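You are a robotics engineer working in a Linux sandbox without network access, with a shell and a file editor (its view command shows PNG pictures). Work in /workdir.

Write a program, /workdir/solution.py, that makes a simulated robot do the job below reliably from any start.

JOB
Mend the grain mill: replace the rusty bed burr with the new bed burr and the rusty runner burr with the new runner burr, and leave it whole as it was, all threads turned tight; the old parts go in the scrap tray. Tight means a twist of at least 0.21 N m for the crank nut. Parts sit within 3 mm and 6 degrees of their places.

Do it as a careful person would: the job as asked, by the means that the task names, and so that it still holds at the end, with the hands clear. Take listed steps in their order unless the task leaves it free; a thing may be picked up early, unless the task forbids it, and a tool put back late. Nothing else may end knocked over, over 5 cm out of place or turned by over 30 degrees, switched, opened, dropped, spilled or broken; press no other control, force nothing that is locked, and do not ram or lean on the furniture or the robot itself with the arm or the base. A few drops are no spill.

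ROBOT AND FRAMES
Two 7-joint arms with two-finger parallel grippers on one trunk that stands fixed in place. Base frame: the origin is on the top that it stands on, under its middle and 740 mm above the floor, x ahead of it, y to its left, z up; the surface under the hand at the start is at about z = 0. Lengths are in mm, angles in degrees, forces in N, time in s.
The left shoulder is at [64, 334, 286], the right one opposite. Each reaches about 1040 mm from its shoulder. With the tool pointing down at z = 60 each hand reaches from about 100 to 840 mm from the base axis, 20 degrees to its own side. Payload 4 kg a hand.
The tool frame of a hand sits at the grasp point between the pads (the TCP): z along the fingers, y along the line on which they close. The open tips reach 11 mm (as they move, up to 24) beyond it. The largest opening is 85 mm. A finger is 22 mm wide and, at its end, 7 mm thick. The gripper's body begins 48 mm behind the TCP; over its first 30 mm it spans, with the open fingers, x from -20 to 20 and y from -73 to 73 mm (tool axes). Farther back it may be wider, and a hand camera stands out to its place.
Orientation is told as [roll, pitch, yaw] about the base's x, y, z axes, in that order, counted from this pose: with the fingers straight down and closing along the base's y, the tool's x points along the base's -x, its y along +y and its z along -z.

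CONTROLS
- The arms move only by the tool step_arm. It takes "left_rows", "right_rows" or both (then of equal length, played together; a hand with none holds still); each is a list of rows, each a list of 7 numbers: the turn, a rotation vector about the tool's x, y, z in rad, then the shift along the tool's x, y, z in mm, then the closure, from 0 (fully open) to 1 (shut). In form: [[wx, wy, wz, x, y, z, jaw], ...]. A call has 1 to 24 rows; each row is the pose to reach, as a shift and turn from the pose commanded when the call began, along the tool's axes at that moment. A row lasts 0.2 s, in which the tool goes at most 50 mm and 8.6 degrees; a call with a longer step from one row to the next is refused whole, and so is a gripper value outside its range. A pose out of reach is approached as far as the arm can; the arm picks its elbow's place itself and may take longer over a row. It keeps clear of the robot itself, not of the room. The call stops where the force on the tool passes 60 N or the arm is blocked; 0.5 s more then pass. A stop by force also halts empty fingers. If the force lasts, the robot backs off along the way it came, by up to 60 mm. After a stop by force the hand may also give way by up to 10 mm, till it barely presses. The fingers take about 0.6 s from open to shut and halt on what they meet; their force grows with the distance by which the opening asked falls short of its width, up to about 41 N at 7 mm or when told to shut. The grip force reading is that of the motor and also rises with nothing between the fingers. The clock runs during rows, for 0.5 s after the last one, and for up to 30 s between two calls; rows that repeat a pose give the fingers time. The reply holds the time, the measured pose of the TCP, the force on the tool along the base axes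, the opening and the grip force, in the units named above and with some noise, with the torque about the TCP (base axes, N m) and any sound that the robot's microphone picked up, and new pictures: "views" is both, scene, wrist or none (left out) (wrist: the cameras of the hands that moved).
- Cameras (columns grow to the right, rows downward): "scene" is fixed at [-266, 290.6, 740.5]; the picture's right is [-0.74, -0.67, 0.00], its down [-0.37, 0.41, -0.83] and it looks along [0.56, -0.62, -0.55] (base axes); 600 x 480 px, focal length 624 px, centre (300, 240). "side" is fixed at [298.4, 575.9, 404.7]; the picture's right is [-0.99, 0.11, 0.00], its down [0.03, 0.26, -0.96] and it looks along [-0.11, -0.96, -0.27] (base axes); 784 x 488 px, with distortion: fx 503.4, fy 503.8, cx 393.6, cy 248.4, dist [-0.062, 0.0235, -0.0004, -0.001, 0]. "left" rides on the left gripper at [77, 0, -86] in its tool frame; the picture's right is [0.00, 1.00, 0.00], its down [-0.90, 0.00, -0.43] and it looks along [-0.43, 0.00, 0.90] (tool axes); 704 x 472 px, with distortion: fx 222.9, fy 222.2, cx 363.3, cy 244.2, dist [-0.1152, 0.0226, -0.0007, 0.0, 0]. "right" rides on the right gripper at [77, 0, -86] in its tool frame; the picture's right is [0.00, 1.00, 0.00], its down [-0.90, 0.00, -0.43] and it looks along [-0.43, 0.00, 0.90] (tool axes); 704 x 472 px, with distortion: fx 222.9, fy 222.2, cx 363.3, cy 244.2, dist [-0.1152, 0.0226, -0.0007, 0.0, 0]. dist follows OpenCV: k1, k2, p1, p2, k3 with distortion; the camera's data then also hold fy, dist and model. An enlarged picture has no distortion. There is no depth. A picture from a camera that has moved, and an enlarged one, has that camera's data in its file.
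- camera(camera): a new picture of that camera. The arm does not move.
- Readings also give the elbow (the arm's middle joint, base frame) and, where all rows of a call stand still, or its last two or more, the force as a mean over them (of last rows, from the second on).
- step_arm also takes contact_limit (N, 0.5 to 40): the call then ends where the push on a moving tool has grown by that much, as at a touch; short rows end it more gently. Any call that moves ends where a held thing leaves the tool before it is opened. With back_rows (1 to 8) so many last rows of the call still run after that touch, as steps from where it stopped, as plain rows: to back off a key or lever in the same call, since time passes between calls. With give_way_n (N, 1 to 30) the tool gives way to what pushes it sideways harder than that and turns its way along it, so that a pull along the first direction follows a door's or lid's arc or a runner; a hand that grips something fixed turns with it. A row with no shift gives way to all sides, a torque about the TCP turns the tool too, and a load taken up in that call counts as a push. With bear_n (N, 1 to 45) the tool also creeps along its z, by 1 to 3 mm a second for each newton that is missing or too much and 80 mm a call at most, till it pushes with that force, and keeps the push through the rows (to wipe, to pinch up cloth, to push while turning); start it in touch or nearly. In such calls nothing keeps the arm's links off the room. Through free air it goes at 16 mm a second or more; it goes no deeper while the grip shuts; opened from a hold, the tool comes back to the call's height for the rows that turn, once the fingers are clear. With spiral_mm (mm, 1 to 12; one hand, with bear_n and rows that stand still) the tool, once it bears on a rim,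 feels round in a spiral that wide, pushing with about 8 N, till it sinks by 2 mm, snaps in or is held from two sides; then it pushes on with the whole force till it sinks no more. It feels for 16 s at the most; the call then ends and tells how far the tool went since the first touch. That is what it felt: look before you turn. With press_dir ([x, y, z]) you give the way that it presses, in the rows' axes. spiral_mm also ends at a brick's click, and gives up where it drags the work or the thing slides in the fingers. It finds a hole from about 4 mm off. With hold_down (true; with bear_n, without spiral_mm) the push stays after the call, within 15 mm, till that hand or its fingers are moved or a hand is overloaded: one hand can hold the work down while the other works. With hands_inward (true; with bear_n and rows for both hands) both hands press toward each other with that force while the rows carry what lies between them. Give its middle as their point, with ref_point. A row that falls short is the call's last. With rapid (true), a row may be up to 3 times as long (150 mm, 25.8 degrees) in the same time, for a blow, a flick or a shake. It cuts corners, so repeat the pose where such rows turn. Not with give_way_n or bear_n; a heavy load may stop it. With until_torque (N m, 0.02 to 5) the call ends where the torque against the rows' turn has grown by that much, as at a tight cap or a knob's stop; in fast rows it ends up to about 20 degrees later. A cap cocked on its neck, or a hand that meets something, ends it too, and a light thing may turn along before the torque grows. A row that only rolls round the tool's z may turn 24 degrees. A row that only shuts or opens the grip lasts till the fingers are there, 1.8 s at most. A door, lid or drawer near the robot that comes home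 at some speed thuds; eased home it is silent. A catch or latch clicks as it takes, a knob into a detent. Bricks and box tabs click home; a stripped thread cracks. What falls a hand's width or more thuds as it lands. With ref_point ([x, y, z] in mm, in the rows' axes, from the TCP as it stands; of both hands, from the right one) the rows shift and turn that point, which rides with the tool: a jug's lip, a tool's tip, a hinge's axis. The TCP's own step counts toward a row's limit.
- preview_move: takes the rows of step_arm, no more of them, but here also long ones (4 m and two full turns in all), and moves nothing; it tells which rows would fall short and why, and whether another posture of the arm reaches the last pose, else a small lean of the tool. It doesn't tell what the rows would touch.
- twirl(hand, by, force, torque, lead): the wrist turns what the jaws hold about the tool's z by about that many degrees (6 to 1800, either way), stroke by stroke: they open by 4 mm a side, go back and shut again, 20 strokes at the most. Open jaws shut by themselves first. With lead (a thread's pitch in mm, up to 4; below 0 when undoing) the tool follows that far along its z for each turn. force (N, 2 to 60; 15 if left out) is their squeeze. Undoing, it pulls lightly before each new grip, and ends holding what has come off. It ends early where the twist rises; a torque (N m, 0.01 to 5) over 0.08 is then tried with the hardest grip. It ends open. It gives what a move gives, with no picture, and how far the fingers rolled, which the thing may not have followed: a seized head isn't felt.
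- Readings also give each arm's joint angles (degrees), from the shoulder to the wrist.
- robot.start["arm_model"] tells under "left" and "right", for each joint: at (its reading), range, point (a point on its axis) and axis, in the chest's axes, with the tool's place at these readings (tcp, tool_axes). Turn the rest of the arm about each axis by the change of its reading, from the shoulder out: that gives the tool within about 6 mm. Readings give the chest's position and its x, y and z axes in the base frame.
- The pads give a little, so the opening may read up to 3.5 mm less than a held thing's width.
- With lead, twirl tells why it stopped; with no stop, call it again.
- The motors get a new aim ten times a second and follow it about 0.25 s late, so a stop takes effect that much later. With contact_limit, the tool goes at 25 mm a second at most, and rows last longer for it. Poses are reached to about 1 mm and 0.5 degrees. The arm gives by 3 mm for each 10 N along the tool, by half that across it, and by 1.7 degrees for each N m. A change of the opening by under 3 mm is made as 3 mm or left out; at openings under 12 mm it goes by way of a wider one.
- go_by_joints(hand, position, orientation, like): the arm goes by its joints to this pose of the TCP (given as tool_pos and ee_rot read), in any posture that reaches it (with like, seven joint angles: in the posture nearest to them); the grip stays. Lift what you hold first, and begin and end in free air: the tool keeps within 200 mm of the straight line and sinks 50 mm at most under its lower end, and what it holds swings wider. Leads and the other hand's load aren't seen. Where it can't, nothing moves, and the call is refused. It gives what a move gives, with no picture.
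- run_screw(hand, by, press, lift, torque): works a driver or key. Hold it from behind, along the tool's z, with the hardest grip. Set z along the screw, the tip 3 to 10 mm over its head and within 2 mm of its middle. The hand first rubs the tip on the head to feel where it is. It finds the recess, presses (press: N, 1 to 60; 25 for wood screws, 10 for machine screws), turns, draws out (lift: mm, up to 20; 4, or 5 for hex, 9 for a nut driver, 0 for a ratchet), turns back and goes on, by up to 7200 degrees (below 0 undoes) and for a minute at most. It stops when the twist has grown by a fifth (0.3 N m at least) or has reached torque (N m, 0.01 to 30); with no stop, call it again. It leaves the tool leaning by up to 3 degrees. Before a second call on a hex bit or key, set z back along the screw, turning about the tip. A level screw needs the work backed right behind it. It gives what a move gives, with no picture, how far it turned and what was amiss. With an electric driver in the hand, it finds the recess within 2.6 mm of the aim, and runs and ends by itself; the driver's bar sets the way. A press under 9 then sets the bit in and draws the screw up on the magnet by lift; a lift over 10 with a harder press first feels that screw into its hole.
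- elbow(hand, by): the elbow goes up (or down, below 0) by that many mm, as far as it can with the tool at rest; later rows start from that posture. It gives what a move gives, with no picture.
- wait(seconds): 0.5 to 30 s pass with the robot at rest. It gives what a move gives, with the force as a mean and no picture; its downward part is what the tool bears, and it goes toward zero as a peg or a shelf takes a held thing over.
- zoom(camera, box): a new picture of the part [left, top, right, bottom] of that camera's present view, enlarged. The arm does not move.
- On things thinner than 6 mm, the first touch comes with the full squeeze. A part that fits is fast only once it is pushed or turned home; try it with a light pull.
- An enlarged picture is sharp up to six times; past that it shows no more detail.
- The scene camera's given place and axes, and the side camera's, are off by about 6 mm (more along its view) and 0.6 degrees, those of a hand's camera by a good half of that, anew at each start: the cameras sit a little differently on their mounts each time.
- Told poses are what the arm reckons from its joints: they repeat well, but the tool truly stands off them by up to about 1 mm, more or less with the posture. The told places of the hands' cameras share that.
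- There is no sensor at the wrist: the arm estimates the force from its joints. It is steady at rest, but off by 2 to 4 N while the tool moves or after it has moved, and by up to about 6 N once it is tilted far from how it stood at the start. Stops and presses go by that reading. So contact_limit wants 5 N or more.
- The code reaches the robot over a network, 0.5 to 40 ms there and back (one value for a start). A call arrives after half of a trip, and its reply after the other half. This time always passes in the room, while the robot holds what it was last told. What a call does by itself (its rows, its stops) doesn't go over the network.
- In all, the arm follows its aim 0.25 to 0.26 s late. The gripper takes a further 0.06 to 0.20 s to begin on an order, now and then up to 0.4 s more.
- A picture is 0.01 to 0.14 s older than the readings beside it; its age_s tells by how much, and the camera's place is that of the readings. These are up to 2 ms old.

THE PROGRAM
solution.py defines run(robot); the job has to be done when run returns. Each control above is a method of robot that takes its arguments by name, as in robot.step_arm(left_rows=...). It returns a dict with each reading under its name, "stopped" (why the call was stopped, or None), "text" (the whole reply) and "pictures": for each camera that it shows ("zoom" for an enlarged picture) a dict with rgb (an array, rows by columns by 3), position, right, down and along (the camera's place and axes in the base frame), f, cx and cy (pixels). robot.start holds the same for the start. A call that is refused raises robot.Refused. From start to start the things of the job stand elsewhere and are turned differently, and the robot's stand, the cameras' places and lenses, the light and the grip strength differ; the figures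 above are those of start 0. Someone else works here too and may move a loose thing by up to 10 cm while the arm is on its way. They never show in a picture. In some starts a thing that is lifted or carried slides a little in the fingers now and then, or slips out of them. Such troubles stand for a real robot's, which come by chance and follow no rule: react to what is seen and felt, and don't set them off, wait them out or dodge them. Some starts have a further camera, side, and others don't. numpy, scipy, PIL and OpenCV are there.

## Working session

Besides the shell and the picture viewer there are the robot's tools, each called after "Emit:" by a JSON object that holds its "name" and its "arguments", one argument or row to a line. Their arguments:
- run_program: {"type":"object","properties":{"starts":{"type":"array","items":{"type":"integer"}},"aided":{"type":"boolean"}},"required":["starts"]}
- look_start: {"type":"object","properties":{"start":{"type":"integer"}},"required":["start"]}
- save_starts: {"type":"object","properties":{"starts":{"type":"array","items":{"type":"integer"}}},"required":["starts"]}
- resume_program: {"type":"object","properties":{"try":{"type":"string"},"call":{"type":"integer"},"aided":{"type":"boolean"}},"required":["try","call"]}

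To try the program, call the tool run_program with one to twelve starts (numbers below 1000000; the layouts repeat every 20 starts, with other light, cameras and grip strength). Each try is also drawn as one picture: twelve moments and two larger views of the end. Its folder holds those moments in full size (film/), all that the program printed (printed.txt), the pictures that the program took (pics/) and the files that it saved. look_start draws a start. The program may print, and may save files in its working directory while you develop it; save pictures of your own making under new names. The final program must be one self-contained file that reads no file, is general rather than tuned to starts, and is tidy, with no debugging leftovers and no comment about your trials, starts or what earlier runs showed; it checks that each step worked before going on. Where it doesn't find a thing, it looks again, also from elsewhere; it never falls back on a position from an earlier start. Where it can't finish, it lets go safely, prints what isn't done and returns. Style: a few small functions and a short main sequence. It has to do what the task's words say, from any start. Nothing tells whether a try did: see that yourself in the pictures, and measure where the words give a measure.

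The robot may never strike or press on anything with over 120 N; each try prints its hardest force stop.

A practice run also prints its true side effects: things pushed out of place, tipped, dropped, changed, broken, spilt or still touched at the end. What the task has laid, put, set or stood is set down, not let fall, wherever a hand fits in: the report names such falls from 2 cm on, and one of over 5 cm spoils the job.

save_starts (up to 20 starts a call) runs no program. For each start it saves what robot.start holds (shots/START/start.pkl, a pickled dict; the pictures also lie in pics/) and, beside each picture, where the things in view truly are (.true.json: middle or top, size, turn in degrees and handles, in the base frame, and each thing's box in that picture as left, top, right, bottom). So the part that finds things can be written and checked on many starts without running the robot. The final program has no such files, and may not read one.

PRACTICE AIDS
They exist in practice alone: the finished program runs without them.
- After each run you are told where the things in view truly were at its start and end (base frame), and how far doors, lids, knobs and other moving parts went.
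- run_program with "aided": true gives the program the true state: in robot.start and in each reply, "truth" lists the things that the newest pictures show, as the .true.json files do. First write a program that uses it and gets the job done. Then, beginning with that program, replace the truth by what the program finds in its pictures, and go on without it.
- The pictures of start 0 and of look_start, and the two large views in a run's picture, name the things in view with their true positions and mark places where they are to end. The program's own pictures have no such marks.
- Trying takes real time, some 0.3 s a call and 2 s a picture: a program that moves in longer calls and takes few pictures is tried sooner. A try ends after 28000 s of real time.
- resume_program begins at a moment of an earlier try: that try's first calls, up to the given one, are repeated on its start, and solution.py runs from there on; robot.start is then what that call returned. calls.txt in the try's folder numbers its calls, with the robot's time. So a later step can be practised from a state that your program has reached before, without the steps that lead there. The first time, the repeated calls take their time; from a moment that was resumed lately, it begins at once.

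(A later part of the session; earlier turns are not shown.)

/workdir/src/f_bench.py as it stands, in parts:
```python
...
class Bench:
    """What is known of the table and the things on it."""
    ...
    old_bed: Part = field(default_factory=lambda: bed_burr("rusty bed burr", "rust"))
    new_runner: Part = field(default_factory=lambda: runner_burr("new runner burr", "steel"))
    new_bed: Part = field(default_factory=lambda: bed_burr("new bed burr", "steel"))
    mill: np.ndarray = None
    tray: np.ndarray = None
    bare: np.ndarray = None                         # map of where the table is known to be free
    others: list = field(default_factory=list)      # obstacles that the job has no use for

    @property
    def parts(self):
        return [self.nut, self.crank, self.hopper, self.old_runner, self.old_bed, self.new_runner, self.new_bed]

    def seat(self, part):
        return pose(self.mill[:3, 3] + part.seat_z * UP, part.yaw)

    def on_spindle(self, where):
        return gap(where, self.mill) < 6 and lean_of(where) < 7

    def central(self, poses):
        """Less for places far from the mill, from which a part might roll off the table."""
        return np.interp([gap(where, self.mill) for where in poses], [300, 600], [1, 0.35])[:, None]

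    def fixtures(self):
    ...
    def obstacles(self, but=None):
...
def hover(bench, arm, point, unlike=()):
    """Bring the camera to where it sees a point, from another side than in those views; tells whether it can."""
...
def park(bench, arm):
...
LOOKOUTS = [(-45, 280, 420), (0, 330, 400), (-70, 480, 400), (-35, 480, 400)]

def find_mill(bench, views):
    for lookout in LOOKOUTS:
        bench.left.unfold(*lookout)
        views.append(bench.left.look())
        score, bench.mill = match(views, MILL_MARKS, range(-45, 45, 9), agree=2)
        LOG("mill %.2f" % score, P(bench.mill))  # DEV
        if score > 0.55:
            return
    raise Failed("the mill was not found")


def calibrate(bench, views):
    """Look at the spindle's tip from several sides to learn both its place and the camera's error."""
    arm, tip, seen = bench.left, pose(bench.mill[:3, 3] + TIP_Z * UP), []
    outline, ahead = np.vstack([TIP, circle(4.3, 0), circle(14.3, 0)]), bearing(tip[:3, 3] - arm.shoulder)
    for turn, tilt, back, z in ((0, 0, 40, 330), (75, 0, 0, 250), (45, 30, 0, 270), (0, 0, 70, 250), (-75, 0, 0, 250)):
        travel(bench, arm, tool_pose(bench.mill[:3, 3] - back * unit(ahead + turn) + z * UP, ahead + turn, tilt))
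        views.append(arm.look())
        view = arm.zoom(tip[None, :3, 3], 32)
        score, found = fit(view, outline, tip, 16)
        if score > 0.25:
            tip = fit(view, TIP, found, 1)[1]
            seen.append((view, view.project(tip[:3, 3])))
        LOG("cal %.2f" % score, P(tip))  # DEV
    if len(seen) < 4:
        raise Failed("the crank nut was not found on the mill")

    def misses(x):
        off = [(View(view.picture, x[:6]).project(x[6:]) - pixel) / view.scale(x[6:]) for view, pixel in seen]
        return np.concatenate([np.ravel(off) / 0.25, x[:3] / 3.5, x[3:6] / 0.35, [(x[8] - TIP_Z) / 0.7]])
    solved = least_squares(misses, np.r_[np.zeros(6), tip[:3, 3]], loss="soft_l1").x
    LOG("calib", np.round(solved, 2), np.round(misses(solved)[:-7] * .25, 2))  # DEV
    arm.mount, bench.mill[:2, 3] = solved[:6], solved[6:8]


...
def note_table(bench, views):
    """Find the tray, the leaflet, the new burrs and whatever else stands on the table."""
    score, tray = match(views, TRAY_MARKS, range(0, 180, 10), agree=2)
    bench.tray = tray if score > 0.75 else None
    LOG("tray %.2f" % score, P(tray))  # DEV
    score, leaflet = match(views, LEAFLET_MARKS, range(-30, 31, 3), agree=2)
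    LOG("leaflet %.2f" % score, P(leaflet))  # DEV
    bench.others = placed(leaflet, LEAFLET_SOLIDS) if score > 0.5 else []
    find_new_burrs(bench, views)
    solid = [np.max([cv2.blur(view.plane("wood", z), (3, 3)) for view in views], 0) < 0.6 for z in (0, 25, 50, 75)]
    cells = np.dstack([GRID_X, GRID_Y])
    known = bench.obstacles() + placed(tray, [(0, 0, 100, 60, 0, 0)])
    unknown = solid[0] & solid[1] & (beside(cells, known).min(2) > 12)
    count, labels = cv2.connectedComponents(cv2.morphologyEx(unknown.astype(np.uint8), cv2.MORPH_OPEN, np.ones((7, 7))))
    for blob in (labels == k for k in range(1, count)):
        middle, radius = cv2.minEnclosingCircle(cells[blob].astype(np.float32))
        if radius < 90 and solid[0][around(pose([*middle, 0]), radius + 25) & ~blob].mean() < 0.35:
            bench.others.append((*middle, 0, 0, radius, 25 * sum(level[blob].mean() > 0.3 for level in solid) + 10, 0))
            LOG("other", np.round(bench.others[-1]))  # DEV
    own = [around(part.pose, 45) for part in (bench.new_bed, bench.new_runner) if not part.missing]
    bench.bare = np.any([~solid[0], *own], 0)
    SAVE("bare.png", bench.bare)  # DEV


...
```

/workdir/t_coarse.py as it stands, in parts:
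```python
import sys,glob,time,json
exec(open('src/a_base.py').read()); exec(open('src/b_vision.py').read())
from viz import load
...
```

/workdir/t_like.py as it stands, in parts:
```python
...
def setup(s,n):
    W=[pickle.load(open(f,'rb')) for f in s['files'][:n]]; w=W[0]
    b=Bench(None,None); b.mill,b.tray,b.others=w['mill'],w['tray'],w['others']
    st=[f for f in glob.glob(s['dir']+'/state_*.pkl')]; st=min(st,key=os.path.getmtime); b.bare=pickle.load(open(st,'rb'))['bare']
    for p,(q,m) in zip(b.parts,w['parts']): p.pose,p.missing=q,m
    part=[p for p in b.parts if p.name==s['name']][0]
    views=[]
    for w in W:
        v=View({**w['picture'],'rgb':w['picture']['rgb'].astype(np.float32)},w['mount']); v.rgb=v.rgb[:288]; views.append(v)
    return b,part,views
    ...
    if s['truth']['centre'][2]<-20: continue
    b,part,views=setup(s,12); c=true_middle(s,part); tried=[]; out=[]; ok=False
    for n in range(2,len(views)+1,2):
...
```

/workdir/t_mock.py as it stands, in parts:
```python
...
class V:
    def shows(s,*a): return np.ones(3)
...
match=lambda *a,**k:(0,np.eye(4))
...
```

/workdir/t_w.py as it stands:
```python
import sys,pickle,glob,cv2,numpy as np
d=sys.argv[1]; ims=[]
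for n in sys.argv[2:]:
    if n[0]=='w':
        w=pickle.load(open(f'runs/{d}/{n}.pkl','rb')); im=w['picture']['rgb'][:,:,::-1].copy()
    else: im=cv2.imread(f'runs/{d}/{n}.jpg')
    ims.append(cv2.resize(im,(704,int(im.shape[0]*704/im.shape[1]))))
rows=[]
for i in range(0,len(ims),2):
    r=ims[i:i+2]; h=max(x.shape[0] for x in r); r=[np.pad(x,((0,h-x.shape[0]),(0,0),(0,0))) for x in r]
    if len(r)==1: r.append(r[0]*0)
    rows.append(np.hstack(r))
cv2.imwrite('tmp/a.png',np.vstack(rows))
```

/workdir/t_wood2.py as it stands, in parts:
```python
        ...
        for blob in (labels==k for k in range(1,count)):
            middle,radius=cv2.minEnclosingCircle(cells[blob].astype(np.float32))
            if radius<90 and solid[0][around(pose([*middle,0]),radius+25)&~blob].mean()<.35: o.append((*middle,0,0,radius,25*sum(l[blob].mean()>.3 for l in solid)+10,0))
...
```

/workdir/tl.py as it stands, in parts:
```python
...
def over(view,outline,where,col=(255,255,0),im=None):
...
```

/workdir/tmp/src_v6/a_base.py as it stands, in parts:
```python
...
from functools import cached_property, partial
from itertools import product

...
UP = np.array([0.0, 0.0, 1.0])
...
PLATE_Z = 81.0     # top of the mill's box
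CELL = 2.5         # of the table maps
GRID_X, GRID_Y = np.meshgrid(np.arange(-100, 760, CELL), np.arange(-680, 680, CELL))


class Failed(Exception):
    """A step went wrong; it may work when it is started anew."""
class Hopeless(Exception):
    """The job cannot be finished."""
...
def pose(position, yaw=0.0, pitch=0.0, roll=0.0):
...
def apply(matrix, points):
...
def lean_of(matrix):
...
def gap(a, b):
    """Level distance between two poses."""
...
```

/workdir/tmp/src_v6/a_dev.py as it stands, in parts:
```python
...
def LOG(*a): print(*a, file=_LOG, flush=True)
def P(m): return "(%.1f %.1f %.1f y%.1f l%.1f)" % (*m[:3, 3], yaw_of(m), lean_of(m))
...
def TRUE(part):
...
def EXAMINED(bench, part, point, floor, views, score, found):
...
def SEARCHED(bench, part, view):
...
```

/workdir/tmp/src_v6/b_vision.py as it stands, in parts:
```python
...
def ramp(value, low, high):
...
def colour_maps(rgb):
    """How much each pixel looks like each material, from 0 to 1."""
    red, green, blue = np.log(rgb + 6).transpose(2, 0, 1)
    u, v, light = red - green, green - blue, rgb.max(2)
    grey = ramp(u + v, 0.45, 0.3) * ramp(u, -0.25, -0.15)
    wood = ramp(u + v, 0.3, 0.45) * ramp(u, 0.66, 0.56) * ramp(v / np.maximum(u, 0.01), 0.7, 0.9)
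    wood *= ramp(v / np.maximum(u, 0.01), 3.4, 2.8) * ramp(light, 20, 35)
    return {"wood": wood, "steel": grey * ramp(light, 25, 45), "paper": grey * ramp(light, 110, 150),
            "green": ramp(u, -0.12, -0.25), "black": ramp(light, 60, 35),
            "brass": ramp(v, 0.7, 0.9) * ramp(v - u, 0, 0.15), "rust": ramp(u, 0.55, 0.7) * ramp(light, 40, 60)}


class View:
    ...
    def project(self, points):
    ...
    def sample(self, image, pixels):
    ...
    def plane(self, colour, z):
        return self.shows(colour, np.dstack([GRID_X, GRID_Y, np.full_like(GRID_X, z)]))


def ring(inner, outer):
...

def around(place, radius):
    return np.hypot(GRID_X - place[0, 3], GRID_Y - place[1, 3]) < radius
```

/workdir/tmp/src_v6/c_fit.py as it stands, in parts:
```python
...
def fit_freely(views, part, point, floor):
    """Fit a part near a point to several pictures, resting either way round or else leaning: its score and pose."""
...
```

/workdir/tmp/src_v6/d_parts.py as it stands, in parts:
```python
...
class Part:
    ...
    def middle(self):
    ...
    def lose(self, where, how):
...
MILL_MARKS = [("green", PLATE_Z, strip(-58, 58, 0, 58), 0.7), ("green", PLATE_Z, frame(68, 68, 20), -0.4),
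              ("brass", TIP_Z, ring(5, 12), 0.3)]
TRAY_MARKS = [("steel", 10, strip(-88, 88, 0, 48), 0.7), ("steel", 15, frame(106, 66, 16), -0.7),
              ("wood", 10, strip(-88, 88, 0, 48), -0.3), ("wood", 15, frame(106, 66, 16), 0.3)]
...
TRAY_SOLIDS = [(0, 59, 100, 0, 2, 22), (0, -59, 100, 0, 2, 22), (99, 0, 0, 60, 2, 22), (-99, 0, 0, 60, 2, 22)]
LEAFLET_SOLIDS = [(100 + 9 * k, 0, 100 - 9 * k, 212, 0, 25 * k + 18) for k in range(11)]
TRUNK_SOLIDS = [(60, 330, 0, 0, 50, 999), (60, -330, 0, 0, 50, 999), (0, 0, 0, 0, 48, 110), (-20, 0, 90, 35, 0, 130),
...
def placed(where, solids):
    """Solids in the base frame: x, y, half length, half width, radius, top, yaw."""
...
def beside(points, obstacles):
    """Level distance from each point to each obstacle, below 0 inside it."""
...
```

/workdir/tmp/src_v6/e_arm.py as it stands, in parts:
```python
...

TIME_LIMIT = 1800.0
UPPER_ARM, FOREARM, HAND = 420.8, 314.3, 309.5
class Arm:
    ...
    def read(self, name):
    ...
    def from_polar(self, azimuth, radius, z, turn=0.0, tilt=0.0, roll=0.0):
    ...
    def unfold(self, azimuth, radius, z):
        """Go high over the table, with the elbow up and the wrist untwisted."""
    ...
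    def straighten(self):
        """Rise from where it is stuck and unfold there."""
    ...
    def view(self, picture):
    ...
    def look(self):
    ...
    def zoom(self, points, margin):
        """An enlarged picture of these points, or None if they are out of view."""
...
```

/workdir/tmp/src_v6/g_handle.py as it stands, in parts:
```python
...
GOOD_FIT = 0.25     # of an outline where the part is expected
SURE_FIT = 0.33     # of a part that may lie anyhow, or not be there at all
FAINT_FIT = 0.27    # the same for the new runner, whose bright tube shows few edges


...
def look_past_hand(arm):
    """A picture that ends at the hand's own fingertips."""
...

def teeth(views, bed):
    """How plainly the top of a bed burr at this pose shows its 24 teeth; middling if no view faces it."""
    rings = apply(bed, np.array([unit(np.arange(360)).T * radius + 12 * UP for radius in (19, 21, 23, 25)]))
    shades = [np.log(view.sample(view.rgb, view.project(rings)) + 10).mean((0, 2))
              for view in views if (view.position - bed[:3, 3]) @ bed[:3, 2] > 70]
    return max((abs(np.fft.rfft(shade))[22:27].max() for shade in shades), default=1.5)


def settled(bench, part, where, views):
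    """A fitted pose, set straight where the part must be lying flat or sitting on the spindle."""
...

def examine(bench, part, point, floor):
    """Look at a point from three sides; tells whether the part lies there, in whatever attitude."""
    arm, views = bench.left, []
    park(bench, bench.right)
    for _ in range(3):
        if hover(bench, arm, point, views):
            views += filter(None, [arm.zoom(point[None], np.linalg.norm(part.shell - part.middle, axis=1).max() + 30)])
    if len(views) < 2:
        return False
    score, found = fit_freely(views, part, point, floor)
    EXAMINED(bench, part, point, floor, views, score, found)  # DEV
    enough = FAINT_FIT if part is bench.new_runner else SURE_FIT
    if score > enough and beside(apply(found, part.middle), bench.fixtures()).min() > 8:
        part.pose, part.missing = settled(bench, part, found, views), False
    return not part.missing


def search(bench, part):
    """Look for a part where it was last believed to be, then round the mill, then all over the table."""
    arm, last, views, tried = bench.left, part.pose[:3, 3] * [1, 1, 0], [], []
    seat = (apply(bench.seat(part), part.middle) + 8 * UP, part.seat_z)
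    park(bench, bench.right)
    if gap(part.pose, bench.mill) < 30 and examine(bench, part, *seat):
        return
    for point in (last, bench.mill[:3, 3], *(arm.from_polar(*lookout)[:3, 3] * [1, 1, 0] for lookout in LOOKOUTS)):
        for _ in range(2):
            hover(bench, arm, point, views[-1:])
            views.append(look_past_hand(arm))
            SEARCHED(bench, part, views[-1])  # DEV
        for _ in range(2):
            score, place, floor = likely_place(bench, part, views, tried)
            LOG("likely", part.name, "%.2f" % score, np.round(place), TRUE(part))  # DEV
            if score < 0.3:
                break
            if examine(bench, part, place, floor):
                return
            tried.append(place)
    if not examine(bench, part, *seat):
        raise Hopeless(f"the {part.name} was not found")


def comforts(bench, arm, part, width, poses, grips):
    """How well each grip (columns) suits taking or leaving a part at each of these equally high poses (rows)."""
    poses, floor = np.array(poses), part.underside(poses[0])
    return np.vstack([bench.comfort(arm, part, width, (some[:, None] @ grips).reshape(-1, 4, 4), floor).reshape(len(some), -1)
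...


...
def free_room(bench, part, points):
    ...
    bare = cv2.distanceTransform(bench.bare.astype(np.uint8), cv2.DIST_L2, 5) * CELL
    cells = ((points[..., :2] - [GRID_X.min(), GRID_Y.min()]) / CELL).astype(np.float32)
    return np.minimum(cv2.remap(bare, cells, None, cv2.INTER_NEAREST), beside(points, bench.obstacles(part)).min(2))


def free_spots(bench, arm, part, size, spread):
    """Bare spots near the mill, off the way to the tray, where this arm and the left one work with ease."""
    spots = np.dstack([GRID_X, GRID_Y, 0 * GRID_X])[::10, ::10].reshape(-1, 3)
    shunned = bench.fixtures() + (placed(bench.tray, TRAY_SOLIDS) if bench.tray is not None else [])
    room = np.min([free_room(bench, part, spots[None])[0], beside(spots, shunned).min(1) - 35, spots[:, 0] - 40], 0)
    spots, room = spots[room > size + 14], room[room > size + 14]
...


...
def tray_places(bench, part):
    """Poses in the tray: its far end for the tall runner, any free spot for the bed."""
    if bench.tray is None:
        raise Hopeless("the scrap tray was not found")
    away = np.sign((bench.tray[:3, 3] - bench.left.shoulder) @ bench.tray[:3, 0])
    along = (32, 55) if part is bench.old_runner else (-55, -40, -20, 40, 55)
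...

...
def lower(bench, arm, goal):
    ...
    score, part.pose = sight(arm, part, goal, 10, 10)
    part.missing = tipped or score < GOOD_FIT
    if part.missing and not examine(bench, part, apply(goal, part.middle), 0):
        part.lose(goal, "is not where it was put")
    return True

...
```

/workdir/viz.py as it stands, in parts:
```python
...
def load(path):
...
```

View /workdir/tmp/a.png

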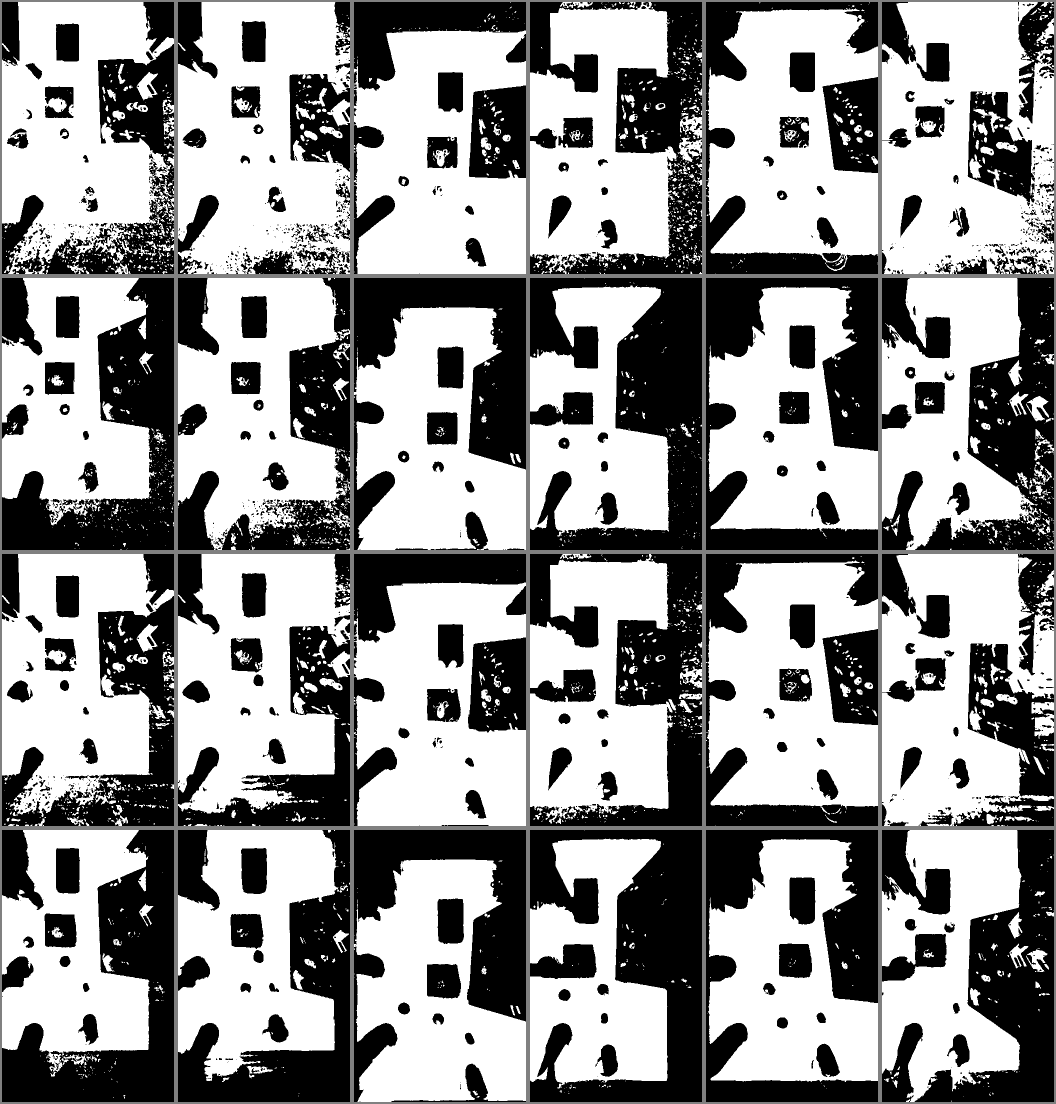

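```bash
cd /workdir && cp -r src tmp/src_v6b && python3 - <<'EOF'
import re
def sub(f,a,b,n=1):
    s=open(f).read(); assert s.count(a)>=1,(f,a); open(f,'w').write(s.replace(a,b) if n==0 else s.replace(a,b,n))
sub('src/b_vision.py','''    return {"wood": wood, "steel": grey * ramp(light, 25, 45), "paper": grey * ramp(light, 110, 150),
            "green": ramp(u, -0.12, -0.25), "black": ramp(light, 60, 35),
''','''    return {"wood": wood, "table": wood * ramp(light, 60, 80), "steel": grey * ramp(light, 25, 45),
            "paper": grey * ramp(light, 110, 150), "green": ramp(u, -0.12, -0.25), "black": ramp(light, 60, 35),
''')
sub('src/f_bench.py','view.plane("wood", z)','view.plane("table", z)')
EOF
cat > tmp/like_a.py <<'EOF'
LOW=.1
def read_map(grid, points):
    cells = (points[..., :2] - [GRID_X.min(), GRID_Y.min()]) / CELL
    return cv2.remap(grid, cells.astype(np.float32), None, cv2.INTER_NEAREST)
def in_the_clear(view, heights, z):
    cells = np.dstack([GRID_X, GRID_Y, np.full_like(GRID_X, z)])
    clear = view.sample(np.ones(view.rgb.shape[:2]), view.project(cells))
    for level in np.arange(0, view.position[2] - 40, 10) if heights is not None else ():
        clear *= read_map(heights, cells + (view.position - cells) * (level - z) / (view.position[2] - z)) <= level
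    return clear
_C={}
def patches(bench, part, views, floor):
    solids = bench.obstacles() + placed(bench.tray, [(0, 0, 100, 60, 0, 20 * (part.colour == "steel"))])
    z = floor + part.middle[2] + 5
    for v in views:
        if (id(v),floor) not in _C:
            heights = ((beside(np.dstack([GRID_X, GRID_Y]), solids) < 5) * np.float32(solids)[:, 5]).max(2) if floor==0 else None
            _C[id(v),floor]=(v,in_the_clear(v, heights, z))
    clear = [_C[id(v),floor][1] for v in views]
    seen, shown = sum(clear), sum(c * v.plane(part.colour, z) for c, v in zip(clear, views))
    x, y = np.meshgrid(*[np.arange(-36, 37) * CELL] * 2)
    outside = 1.8 * part.radius
    share=[]
    for shape in (ring(0, 0.8 * part.radius), ring(outside, outside + 12)):
        k = shape(x, y) / shape(x, y).sum()
        share.append(cv2.filter2D(shown, -1, k) / (cv2.filter2D(seen, -1, k) + 0.7))
    return share[0] - share[1], z
def likely_place(bench, part, views, tried):
    if len(_C)>60: _C.clear()
    m=bench.mill[:2,3]; allowed=(GRID_X<m[0]+440)&(abs(GRID_Y-m[1])<590)& around(part.pose, 110 * len(views))
    found=[]; on_mill=around(bench.mill,75)
    for other in bench.parts:
        if other.colour == part.colour and not other.missing: on_mill &= ~around(other.pose, 35)
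    for floor, region, w in ((0, allowed, 1), (PLATE_Z, on_mill, .5*(len(views)>2)), (160, on_mill, .5*(len(views)>2))):
        score, z = patches(bench, part, views, floor)
        for point in tried: region = region & ~around(pose(point), 30 * (abs(point[2] - z) < 40))
        score=score*region*w; at=np.unravel_index(score.argmax(),score.shape)
        found.append((score[at], np.array([GRID_X[at],GRID_Y[at],z]), floor))
    return max(found, key=lambda place: place[0])
EOF
sed -i 's/v.rgb\[:288\]/v.rgb[:275]/; s/b,part,views=setup(s,12)/b,part,views=setup(s,6)/' t_like.py
(python3 t_like.py tmp/like_a.py $(seq 0 2 91) > tmp/l0.txt & python3 t_like.py tmp/like_a.py $(seq 1 2 91) > tmp/l1.txt; wait); sort -n tmp/l0.txt tmp/l1.txt > tmp/like1.txt;  grep '@\|(' tmp/like1.txt | cut -c1-200; grep -v '@\|(' tmp/like1.txt | awk '{print $NF}' | tr -d '*' | sort | tr '\n' ' '
```

```text
16 013 106 new bed burr [500 341   6] 0 0.63@470,407,11 0.27@447,427,11 | MISSED
17 013 106 new runner burr [ 234 -192   34] 0 0.54@272,197,11 0.41@247,95,11 | 0.41@465,410,11 0.27@225,115,11 | 0.28@-35,-340,11 0.27@272,227,11 | MISSED
26 013 111 crank [340  29 182] 0 0.62@402,292,11 0.39@387,352,11 | MISSED
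41 013 117 rusty bed burr [ 240 -130   98] 0 (0.01) | MISSED
44 016 120 crank nut [ 190 -180  189] 0 (0.02) | MISSED
53 016 122 crank nut [ 240 -180  189] 0 (0.04) | MISSED
55 016 122 hopper [ 240 -180  120] 0 0.10@275,-350,43 (0.09) | *0.23 
57 016 122 rusty bed burr [ 248 -233   89] 9 (0.00) | MISSED
64 016 127 crank [ 211 -353   15] 128 (0.03) | *0.62 
69 016 128 crank [140 -74 176] 18 0.48@120,-150,11 0.11@195,55,11 | 0.32@140,-125,11 0.30@80,-15,171 | 0.30@42,45,11 *0.28 
72 016 131 rusty runner burr [ 404 -281   24] 109 (0.00) | 0.25@385,-310,11 0.20@420,-327,11 | MISSED
83 016 134 new bed burr [249 198   6] 0 0.62@185,100,11 0.25@207,120,11 | MISSED
84 016 134 hopper [468  71  37] 93 0.21@435,90,43 (0.06) | *0.64 
85 016 136 crank nut [44 42  8] 180 (0.02) | *0.58 
87 016 136 rusty runner burr [218 118  19] 112 (0.00) | *0.27 
88 016 138 hopper [ 290 -130  120] 0 (0.00) | MISSED
0.13 0.21 0.25 0.25 0.31 0.33 0.33 0.38 0.39 0.40 0.44 0.48 0.50 0.52 0.52 0.53 0.54 0.54 0.54 0.56 0.56 0.56 0.56 0.56 0.57 0.57 0.57 0.57 0.57 0.57 0.58 0.58 0.58 0.59 0.59 0.59 0.59 0.59 0.60 0.60 0.60 0.60 0.60 0.61 0.61 0.61 0.61 0.62 0.62 0.62 0.63 0.63 0.63 0.63 0.63 0.63 0.63 0.63 0.64 0.65 0.65 0.65 0.65 0.66 0.66 0.66 0.66 0.67 0.68 0.68 0.69 0.70 0.70 0.72 
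```

```bash
cd /workdir && grep '\*0.[12]' tmp/like1.txt | cut -c1-150; grep -n "likely\|examined\|MISHAP\|FOUND\|DROP" runs/016_start128/log.txt | sed -n 4,22p | cut -c1-150;  python3 t_w.py 016_start128 w120 w123 w144 w147; cp tmp/a.png tmp/b.png
```

```text
27 013 112 hopper [257 191  37] 103 *0.25 
55 016 122 hopper [ 240 -180  120] 0 0.10@275,-350,43 (0.09) | *0.23 
56 016 122 rusty runner burr [439 -90  19] 112 *0.25 
65 016 127 rusty runner burr [ 307 -501   23] 112 *0.13 
69 016 128 crank [140 -74 176] 18 0.48@120,-150,11 0.11@195,55,11 | 0.32@140,-125,11 0.30@80,-15,171 | 0.30@42,45,11 *0.28 
71 016 130 new bed burr [274  23  29] 90 *0.21 
87 016 136 rusty runner burr [218 118  19] 112 (0.00) | *0.27 
141:examined crank nut 0.52 [ 10. -62.  12.] (17.1 -66.7 14.6 y74.7 l90.0) middle [ 10. -65.  15.] {'name': 'crank nut', 'centre': [11.0, -65.0, 15.0]
142:FOUND crank nut err 1.2 lean err 0.0 (17.1 -66.7 14.6 y74.7 l90.0) {'name': 'crank nut', 'centre': [11.0, -65.0, 15.0], 'size': [29.0, 29.0, 15.0]
147:MISHAP the crank nut is out of reach
148:MISHAP the crank nut is out of reach
149:MISHAP the crank nut is out of reach
150:MISHAP the crank nut is out of reach
151:MISHAP the crank nut is out of reach
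152:MISHAP the crank nut is out of reach
153:MISHAP the crank nut is out of reach
154:MISHAP the crank nut is out of reach
172:DROP crank row 1
174:MISHAP the crank slipped in the fingers
186:likely crank 0.52 [ 70. 142.  11.] TRUE (139.3 -33.0 156.0 y-89 l18)
200:examined crank 0.14 [ 70. 142.  11.] (71.9 136.8 19.2 y-102.1 l129.8) middle [ 57. 138.   6.] {'name': 'mill crank', 'centre': [140.0, -74.0, 176.
201:likely crank 0.52 [208. -52.  11.] TRUE (139.3 -33.0 156.0 y-89 l18)
217:examined crank 0.22 [208. -52.  11.] (209.4 -58.1 14.3 y89.4 l73.1) middle [190. -57.  20.] {'name': 'mill crank', 'centre': [140.0, -74.0, 176.0]
226:likely crank 0.80 [ 80. -15. 171.] TRUE (139.3 -33.0 156.0 y-89 l18)
241:examined crank 0.17 [ 80. -15. 171.] (60.0 -18.2 175.0 y-0.1 l90.0) middle [ 60. -38. 175.] {'name': 'mill crank', 'centre': [140.0, -74.0, 176.0]
242:likely crank 0.79 [168.   5.  92.] TRUE (139.3 -33.0 156.0 y-89 l18)
```

View /workdir/tmp/b.png

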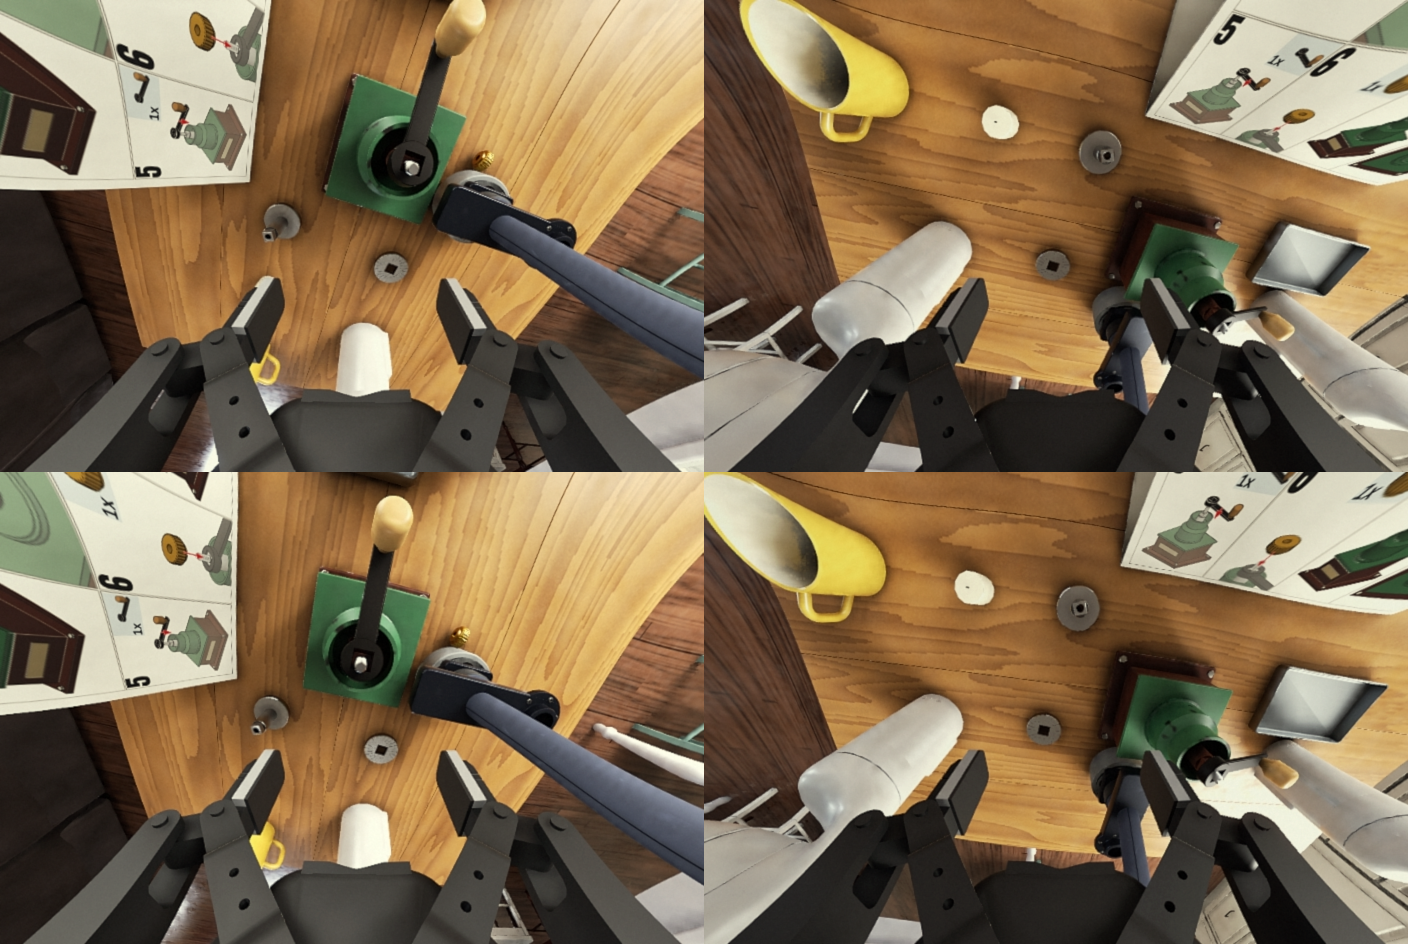

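```bash
cd /workdir && cat > t_escore.py <<'EOF'
exec(open('tl.py').read())
R={}
b=Bench(None,None)
for f in sorted(glob.glob('runs/016_*/e*.pkl')):
    e=pickle.load(open(f,'rb')); part=[p for p in b.parts if p.name==e['name']][0]; t=e['truth'].get({"hopper":"mill hopper","crank":"mill crank"}.get(part.name,part.name))
    mid=apply(e['found'],np.array([41.*(part.name=='crank'),0,part.height/2])); err=np.linalg.norm(mid-t['centre']); dl=abs(lean_of(e['found'])-t['tilt'])
    if 'bed' in part.name: dl=min(dl,abs(180-lean_of(e['found'])-t['tilt']))
    near=np.linalg.norm(e['point']-np.array(t['centre']))<60
    kind='right' if err<6 and dl<9 else 'near-wrong' if near else 'false'
    R.setdefault((part.name,kind),[]).append((e['score'],f[14:17]+'/'+f[-7:-4]))
for k in sorted(R):
    v=sorted(R[k]); print(k,len(v),' '.join('%.2f'%s+('(%s)'%n if (k[1]!='right' and s>.24) or (k[1]=='right' and s<.33) else '') for s,n in v))
EOF
python3 t_escore.py
```

```text
('crank', 'false') 15 0.05 0.14 0.15 0.15 0.17 0.17 0.21 0.21 0.22 0.25(121/153) 0.26(127/130) 0.26(138/465) 0.31(127/121) 0.32(122/153) 0.43(128/181)
('crank', 'near-wrong') 2 0.24 0.31(121/168)
('crank', 'right') 15 0.36 0.37 0.38 0.43 0.44 0.46 0.47 0.50 0.51 0.51 0.51 0.52 0.57 0.60 0.63
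('crank nut', 'false') 7 0.08 0.12 0.16 0.16 0.18 0.19 0.22
('crank nut', 'right') 7 0.52 0.55 0.57 0.58 0.61 0.63 0.63
('hopper', 'false') 5 0.11 0.13 0.15 0.15 0.15
('hopper', 'right') 14 0.29(122/222) 0.32(122/231) 0.35 0.36 0.37 0.38 0.44 0.45 0.46 0.46 0.47 0.49 0.49 0.50
('new bed burr', 'false') 7 0.09 0.09 0.11 0.14 0.15 0.37(130/382) 0.65(134/193)
('new bed burr', 'right') 11 0.32(130/236) 0.37 0.38 0.56 0.65 0.66 0.67 0.67 0.68 0.71 0.71
('new runner burr', 'false') 10 0.09 0.10 0.10 0.11 0.12 0.13 0.14 0.14 0.19 0.24(121/406)
('new runner burr', 'right') 4 0.39 0.41 0.45 0.46
('rusty bed burr', 'right') 4 0.64 0.72 0.75 0.76
('rusty runner burr', 'false') 14 0.06 0.07 0.08 0.09 0.10 0.10 0.12 0.15 0.15 0.17 0.17 0.19 0.21 0.23
('rusty runner burr', 'near-wrong') 1 0.16
('rusty runner burr', 'right') 11 0.28(136/379) 0.29(136/330) 0.33(120/636) 0.42 0.43 0.46 0.49 0.49 0.52 0.54 0.58
```

```bash
cd /workdir && python3 - <<'EOF'
def sub(f,a,b):
    s=open(f).read(); assert s.count(a)==1,(f,a,s.count(a)); open(f,'w').write(s.replace(a,b))
def between(f,a,b,new):
    s=open(f).read(); i=s.index(a); j=s.index(b,i); open(f,'w').write(s[:i]+new+s[j:])
A,B,D,E,F,G,H=('src/'+n+'.py' for n in ('a_base','b_vision','d_parts','e_arm','f_bench','g_handle','h_job'))
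sub(A,'''np.arange(-680, 680, CELL))
''','''np.arange(-680, 680, CELL))
GRID = np.dstack([GRID_X, GRID_Y, 0 * GRID_X])
''')
sub(B,'return self.shows(colour, np.dstack([GRID_X, GRID_Y, np.full_like(GRID_X, z)]))','return self.shows(colour, GRID + z * UP)')
sub(B,'''def around(place, radius):
    return np.hypot(GRID_X - place[0, 3], GRID_Y - place[1, 3]) < radius
''','''def around(place, radius):
    return np.hypot(GRID_X - place[0, 3], GRID_Y - place[1, 3]) < radius


def read_map(grid, points):
    return cv2.remap(grid, np.float32((points - GRID[0, 0])[..., :2] / CELL), None, cv2.INTER_NEAREST)
''')
sub(D,'''LEAFLET_SOLIDS =''','''TRAY_INSIDE = [(0, 0, 100, 60, 0, 22)]
LEAFLET_SOLIDS =''')
# survey
between(F,'def find_mill(','def calibrate(','''def find(arm, views, name, marks, yaws, enough):
    """Where a thing stands; looks again from elsewhere till it shows."""
    for lookout in (None, *LOOKOUTS[1:]):
        if lookout:
            arm.straighten()
            arm.unfold(*lookout)
            views.append(arm.look())
        score, where = match(views, marks, yaws, agree=2)
        LOG(name, "%.2f" % score, P(where))  # DEV
        if score > enough:
            return where
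    raise Failed(f"the {name} was not found")


''')
sub(F,'''    score, tray = match(views, TRAY_MARKS, range(0, 180, 10), agree=2)
    bench.tray = tray if score > 0.75 else None
    LOG("tray %.2f" % score, P(tray))  # DEV
''','''    bench.tray = find(bench.left, views, "scrap tray", TRAY_MARKS, range(0, 180, 10), 0.7)
''')
sub(F,'''    cells = np.dstack([GRID_X, GRID_Y])
    known = bench.obstacles() + placed(tray, [(0, 0, 100, 60, 0, 0)])
    unknown = solid[0] & solid[1] & (beside(cells, known).min(2) > 12)
''','''    known = bench.obstacles() + placed(bench.tray, TRAY_INSIDE)
    unknown = solid[0] & solid[1] & (beside(GRID, known).min(2) > 12)
''')
sub(F,'cells[blob].astype(np.float32)','GRID[blob][:, :2].astype(np.float32)')
sub(F,'bench.bare = np.any([~solid[0], *own], 0)','bench.bare = np.any([~solid[0], *own], 0) & bench.table')
sub(F,'''    find_mill(bench, views)
''','''    bench.left.unfold(*LOOKOUTS[0])
    views.append(bench.left.look())
    bench.mill = find(bench.left, views, "mill", MILL_MARKS, range(-45, 45, 9), 0.55)
''')
sub(F,'''    def seat(self, part):''','''    @property
    def table(self):
        """Map of how far the table reaches from the mill that is bolted to it."""
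        return (GRID_X < self.mill[0, 3] + 440) & (abs(GRID_Y - self.mill[1, 3]) < 590)

    def seat(self, part):''')
sub(G,'''    if bench.tray is None:
        raise Hopeless("the scrap tray was not found")
''','')
sub(G,'''    cells = ((points[..., :2] - [GRID_X.min(), GRID_Y.min()]) / CELL).astype(np.float32)
    return np.minimum(cv2.remap(bare, cells, None, cv2.INTER_NEAREST), beside(points, bench.obstacles(part)).min(2))
''','''    return np.minimum(read_map(bare, points), beside(points, bench.obstacles(part)).min(2))
''')
sub(G,'''    spots = np.dstack([GRID_X, GRID_Y, 0 * GRID_X])[::10, ::10].reshape(-1, 3)
    shunned = bench.fixtures() + (placed(bench.tray, TRAY_SOLIDS) if bench.tray is not None else [])
''','''    spots, shunned = GRID[::10, ::10].reshape(-1, 3), bench.fixtures() + placed(bench.tray, TRAY_INSIDE)
''')
# search
sub(G,'''SURE_FIT = 0.33     # of a part that may lie anyhow, or not be there at all
FAINT_FIT = 0.27    # the same for the new runner, whose bright tube shows few edges
''','')
between(G,'def likely_place(','def teeth(','''def in_the_clear(view, heights, z):
    """Map of where a view shows a level, with none of the mapped heights before or behind it."""
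    cells = GRID + z * UP
    rays = (view.position - cells) / (view.position[2] - z)
    clear = [read_map(heights, cells + rays * (level - z)) <= level for level in np.arange(0, view.position[2] - 40, 10)]
    return np.all(clear, 0) * view.sample(np.ones(view.rgb.shape[:2]), view.project(cells))


def patches(bench, part, views, z):
    """Map of how plainly a level shows a patch of the part's colour and size, apart from the known things."""
    known = bench.obstacles() + placed(bench.tray, TRAY_INSIDE * (part.colour == "steel"))
    heights = ((beside(GRID, known) < 5) * np.float32(known)[:, 5]).max(2) * (z < PLATE_Z)
    clear = [in_the_clear(view, heights, z) for view in views]
    shown = sum(weight * view.plane(part.colour, z) for weight, view in zip(clear, views))

    def share(shape):
        kernel = shape(*np.meshgrid(*[np.arange(-36, 37) * CELL] * 2)).astype(float)
        return cv2.filter2D(shown, -1, kernel) / (cv2.filter2D(sum(clear), -1, kernel) + 0.7 * kernel.sum())
    return share(ring(0, 0.8 * part.radius)) - share(ring(1.8 * part.radius, 1.8 * part.radius + 12))


def leads(bench, part, views, tried):
    """Up to two new places worth a close look, on the table or on the mill: their promise, middle and floor."""
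    floors, on_mill = np.array([0, PLATE_Z, 160]), around(bench.mill, 75) & ~around(bench.mill, 30)
    levels = floors + part.middle[2] + 5
    weights = [bench.table & around(part.pose, 110 * len(views)), *[0.5 * on_mill * (len(views) > 2)] * 2]
    promise = np.array([weight * patches(bench, part, views, z) for weight, z in zip(weights, levels)])
    for _ in range(2):
        for point in tried:
            promise[abs(levels - point[2]) < 40] *= ~around(pose(point), 30)
        k, *cell = np.unravel_index(promise.argmax(), promise.shape)
        if promise.max() > 0.12:
            tried.append(GRID[tuple(cell)] + levels[k] * UP)
            yield promise.max(), tried[-1], floors[k]


''')
between(G,'def examine(','def comforts(','''def examine(bench, part, point, floor):
    """Look at a point from three sides: how well the part fits there, in whatever attitude, and its pose."""
    arm, views = bench.left, []
    park(bench, bench.right)
    for _ in range(3):
        if hover(bench, arm, point, views):
            views += filter(None, [arm.zoom(point[None], np.linalg.norm(part.shell - part.middle, axis=1).max() + 30)])
    if len(views) < 2:
        return 0.0, part.pose
    score, found = fit_freely(views, part, point, floor)
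    EXAMINED(bench, part, point, floor, views, score, found)  # DEV
    return score * (beside(apply(found, part.middle), bench.fixtures()).min() > 0), settled(bench, part, found, views)


def rounds(bench, part):
    """Sets of leads: from where the part was last believed to be, from round the mill, then from all over."""
    arm, views, tried = bench.left, [], []
    seat = [(0.4, apply(bench.seat(part), part.middle) + 8 * UP, part.seat_z)]
    yield seat * (gap(part.pose, bench.mill) < 30)
    lookouts = [part.pose, bench.mill, *(arm.from_polar(*lookout) for lookout in LOOKOUTS)]
    for lookout in lookouts:
        for _ in range(2):
            hover(bench, arm, lookout[:3, 3] * [1, 1, 0], views[-1:])
            views.append(look_past_hand(arm))
            SEARCHED(bench, part, views[-1])  # DEV
        yield chain(leads(bench, part, views, tried), seat * (len(views) == 2 and gap(part.pose, bench.mill) >= 30))


def search(bench, part):
    """Find a missing part; a poorer fit will do once nothing better has shown from several sides."""
    best, where = 0.0, None
    park(bench, bench.right)
    for enough, some in zip((0.43, 0.39, 0.35, 0.33, 0.32, 0.31, 0.3), rounds(bench, part)):
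        for promise, point, floor in some:
            LOG("likely", part.name, "%.2f" % promise, np.round(point), TRUE(part))  # DEV
            score, found = examine(bench, part, point, floor)
            if score + promise / 4 > best:
                best, where = score + promise / 4, found
            if best > 0.43:
                break
        if best > enough:
            part.pose, part.missing = where, False
            return
    raise Hopeless(f"the {part.name} was not found")


''')
sub(G,'''    part.missing = tipped or score < GOOD_FIT
    if part.missing and not examine(bench, part, apply(goal, part.middle), 0):
        part.lose(goal, "is not where it was put")
''','''    if tipped or score < GOOD_FIT:
        score, part.pose = examine(bench, part, apply(goal, part.middle), 0)
    if score < GOOD_FIT:
        part.lose(goal, "is not where it was put")
''')
sub(A,'from itertools import product','from itertools import chain, product')
sub(E,'TIME_LIMIT = 1800.0','TIME_LIMIT = 2600.0')
EOF
cat t_mock.py; cat t_cases.py
```

```text
import sys,os,pickle,glob,time
sys.path.insert(0,'/workdir')
from stats import truth
from viz import load
TR={s:truth(s) for s in range(20)}; ST={s:pickle.load(open(f'shots/{s}/start.pkl','rb')) for s in range(20)}
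src=open('solution.py').read(); os.makedirs('tmp/mock',exist_ok=True); os.chdir('tmp/mock')
exec(src)
LOGCALL=lambda *a:None; OVER=lambda *a:None; EXTRA=lambda *a:None; SAVE=lambda *a:None; STAGE=lambda b,a,p:LOG('=====',a.__name__,p.name)
class Mock:
    class Refused(Exception): pass
    def __init__(s,k):
        s.start=dict(ST[k]); s.state={x:tool_pose(s.start[x+'_tool_pos'],180) for x in('left','right')}; s.t=0; s.w={'left':85,'right':85}; s.bench=None; s.calls=0; s.minroom=99; s.maxz=0
    def reply(s,stopped=None):
        r=dict(t=s.t,stopped=stopped,text='')
        for x,T in s.state.items():
            h,t,ro=tool_angles(T); r.update({x+'_tool_pos':T[:3,3].copy(),x+'_ee_rot':[ro,t,h-180],x+'_grip_width':s.w[x],x+'_joint angles':[0]*7,x+'_finger_force':30,x+'_contact_force':[0,0,0],x+'_wrist_torque':[0,0,.5 if s.w[x]<30 else 0]})
        return r
    def go_by_joints(s,hand,position,orientation,like): s.state[hand]=tool_pose(position,orientation[2]+180); s.t+=4; return s.reply()
    def twirl(s,**k): return s.reply('torque asked')
    def preview_move(s,**k):
        rows=np.array(list(k.values())[0]); R=Rotation.from_rotvec(np.vstack([[0,0,0],rows[:,:3]]))
        if np.degrees((R[:-1].inv()*R[1:]).magnitude()).sum()>720 or np.linalg.norm(np.diff(np.vstack([[0,0,0],rows[:,3:6]]),axis=0),axis=1).sum()>4000: print('preview too long')
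        return dict(text='every row is in reach')
    def step_arm(s,**k):
        x='left' if 'left_rows' in k else 'right'; rows=k[x+'_rows']; assert 1<=len(rows)<=24; B=s.state[x]; prev=B; s.calls+=1; arm=getattr(s.bench,x)
        for r in rows:
            D=np.eye(4); D[:3,:3]=Rotation.from_rotvec(r[:3]).as_matrix(); D[:3,3]=r[3:6]; T=B@D; d=np.linalg.inv(prev)@T
            rv=np.degrees(Rotation.from_matrix(d[:3,:3]).as_rotvec()); L=np.linalg.norm(d[:3,3])
            assert L<=50 and (np.linalg.norm(rv)<=8.6 or (np.hypot(*rv[:2])<.1 and abs(rv[2])<=24.001)),(rv,L)
            s.t+=max(.2,L/25 if 'contact_limit' in k else 0,abs(rv[2])/70); prev=T; w=85*(1-r[6])
            if w<s.w[x]-1 or w>s.w[x]: 
                s.w[x]=w
                for p in s.bench.parts:
                    for h in p.handles:
                        if abs(h.width-10-w)<.1: s.w[x]=h.width-1
            if arm.part and 'contact_limit' in k:
                W=T@arm.hold; floor=arm.part.seat_z+(7.5 if arm.part is s.bench.nut else 0) if s.bench.on_spindle(W) else 0
                if W[2,3]<floor: s.state[x]=shifted(T,(floor-W[2,3])*UP); s.t+=.5; return s.reply('force')
            if arm.reach(T[None])[0]<-2 and s.t>10: LOG('REACH',arm.reach(T[None]),np.round(arm.polar(T))); s.minroom=min(s.minroom,arm.reach(T[None])[0])
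        s.state[x]=prev; s.t+=.5; return s.reply()
class V:
    def shows(s,*a): return np.ones(3)
Arm.look=lambda s:V(); Arm.zoom=lambda *a:None
sight=lambda arm,part,guess,span,turn=None:(1,guess)
fit=lambda v,o,g,*a:(1,g)
check_hold=lambda arm:True
match=lambda *a,**k:(0,np.eye(4))
def survey(b):
    r=b.left.robot; r.bench=b; T=TR[K]; M=np.array(T['mill hopper']['centre'])*[1,1,0]
    b.right.unfold(*PARKING['right']); b.right.parked=True; b.left.unfold(*LOOKOUTS[0])
    b.mill=pose(M); b.tray=pose(M+[40,-290,0],90); L=T.get('mill leaflet',dict(centre=[500,-100,0],yaw=-90))
    b.others=placed(pose(np.array(L['centre'])*[1,1,0],L['yaw']+90)@pose([-97,0,0]),LEAFLET_SOLIDS)+[(*(M[:2]+[130,280]),0,0,25,60,0),(*(M[:2]+[130,460]),0,0,60,110,0)]
    for p in b.parts:
        p.yaw=-90; p.pose=b.seat(p)
        if p.name in T and 'new' in p.name: p.pose=pose(np.array(T[p.name]['centre'])*[1,1,0],T[p.name]['yaw'])
    b.bare=(GRID_X<M[0]+440)&(GRID_X>-60)&(abs(GRID_Y-M[1])<600)
for K in [int(a) for a in sys.argv[1:]] or range(20):
    _LOG=open(f'log{K}.txt','w'); t=time.time(); r=Mock(K); print(K,end=' '); run(r); _LOG.close()
    L=open(f'log{K}.txt').read().split('\n'); pl=[(l.split(),n.split()) for l,n in zip(L,L[1:]) if l.startswith('plan')]
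    print('    calls',r.calls,'reach',round(r.minroom),'%.0fs'%(time.time()-t),' '.join('%s%s:%s'%(w[1][0]+w[2][0],'R' if 'right' in w else '',n[1][:2] if n[0]=='try' else '-') for w,n in pl), 'travel',min(float(l.split()[2]) for l in L if l.startswith('travel')))
# turn every search result of a dev run into a mock case: python3 t_cases.py RUN
import sys,glob,re,pickle,os,numpy as np
exec(open('tl.py').read())
NAMES=dict(zip(['crank nut','crank','hopper','rusty runner burr','rusty bed burr','new runner burr','new bed burr'],['nut','crank','hopper','old_runner','old_bed','new_runner','new_bed']))
for d in sorted(glob.glob('runs/%s_start*'%sys.argv[1])):
    L=open(d+'/log.txt').read().split('\n'); n=0; stage=None; last=None; K=int(d.split('start')[1])%20; slipped=False
    for l in L:
        m=re.match(r'  #(\d+)',l)
        if m: n=int(m.group(1))
        if l.startswith('====='): stage=l.split(' after')[0][6:]; done=False
        if l.startswith('FOUND') and stage.split()[0] in('take_off','scrap','mount','fasten') and not done:
            f=min((f for f in glob.glob(d+'/e*.pkl') if int(f[-7:-4])>n-2),key=lambda f:abs(int(f[-7:-4])-n-1),default=None)
            e=pickle.load(open(f,'rb')); s=pickle.load(open(d+'/state_%s.pkl'%stage.replace(' ','_'),'rb')); name=NAMES[e['name']]
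            poses=[p[0] for p in s['parts']]; poses[list(NAMES.values()).index(name)]=e['found']; done=True
            o=[x for x in s['others'] if np.hypot(x[0]-s['tray'][0,3],x[1]-s['tray'][1,3])>30]
            pickle.dump((s['mill'],s['tray'],o,poses,name,K,stage.split()[0] in('mount','fasten'),s['bare']),open('tmp/mock/r%s_%s.pkl'%(d[-3:],name),'wb')); print(d[-3:],name,P(e['found']),f[-8:],'|',l[6:70])
```

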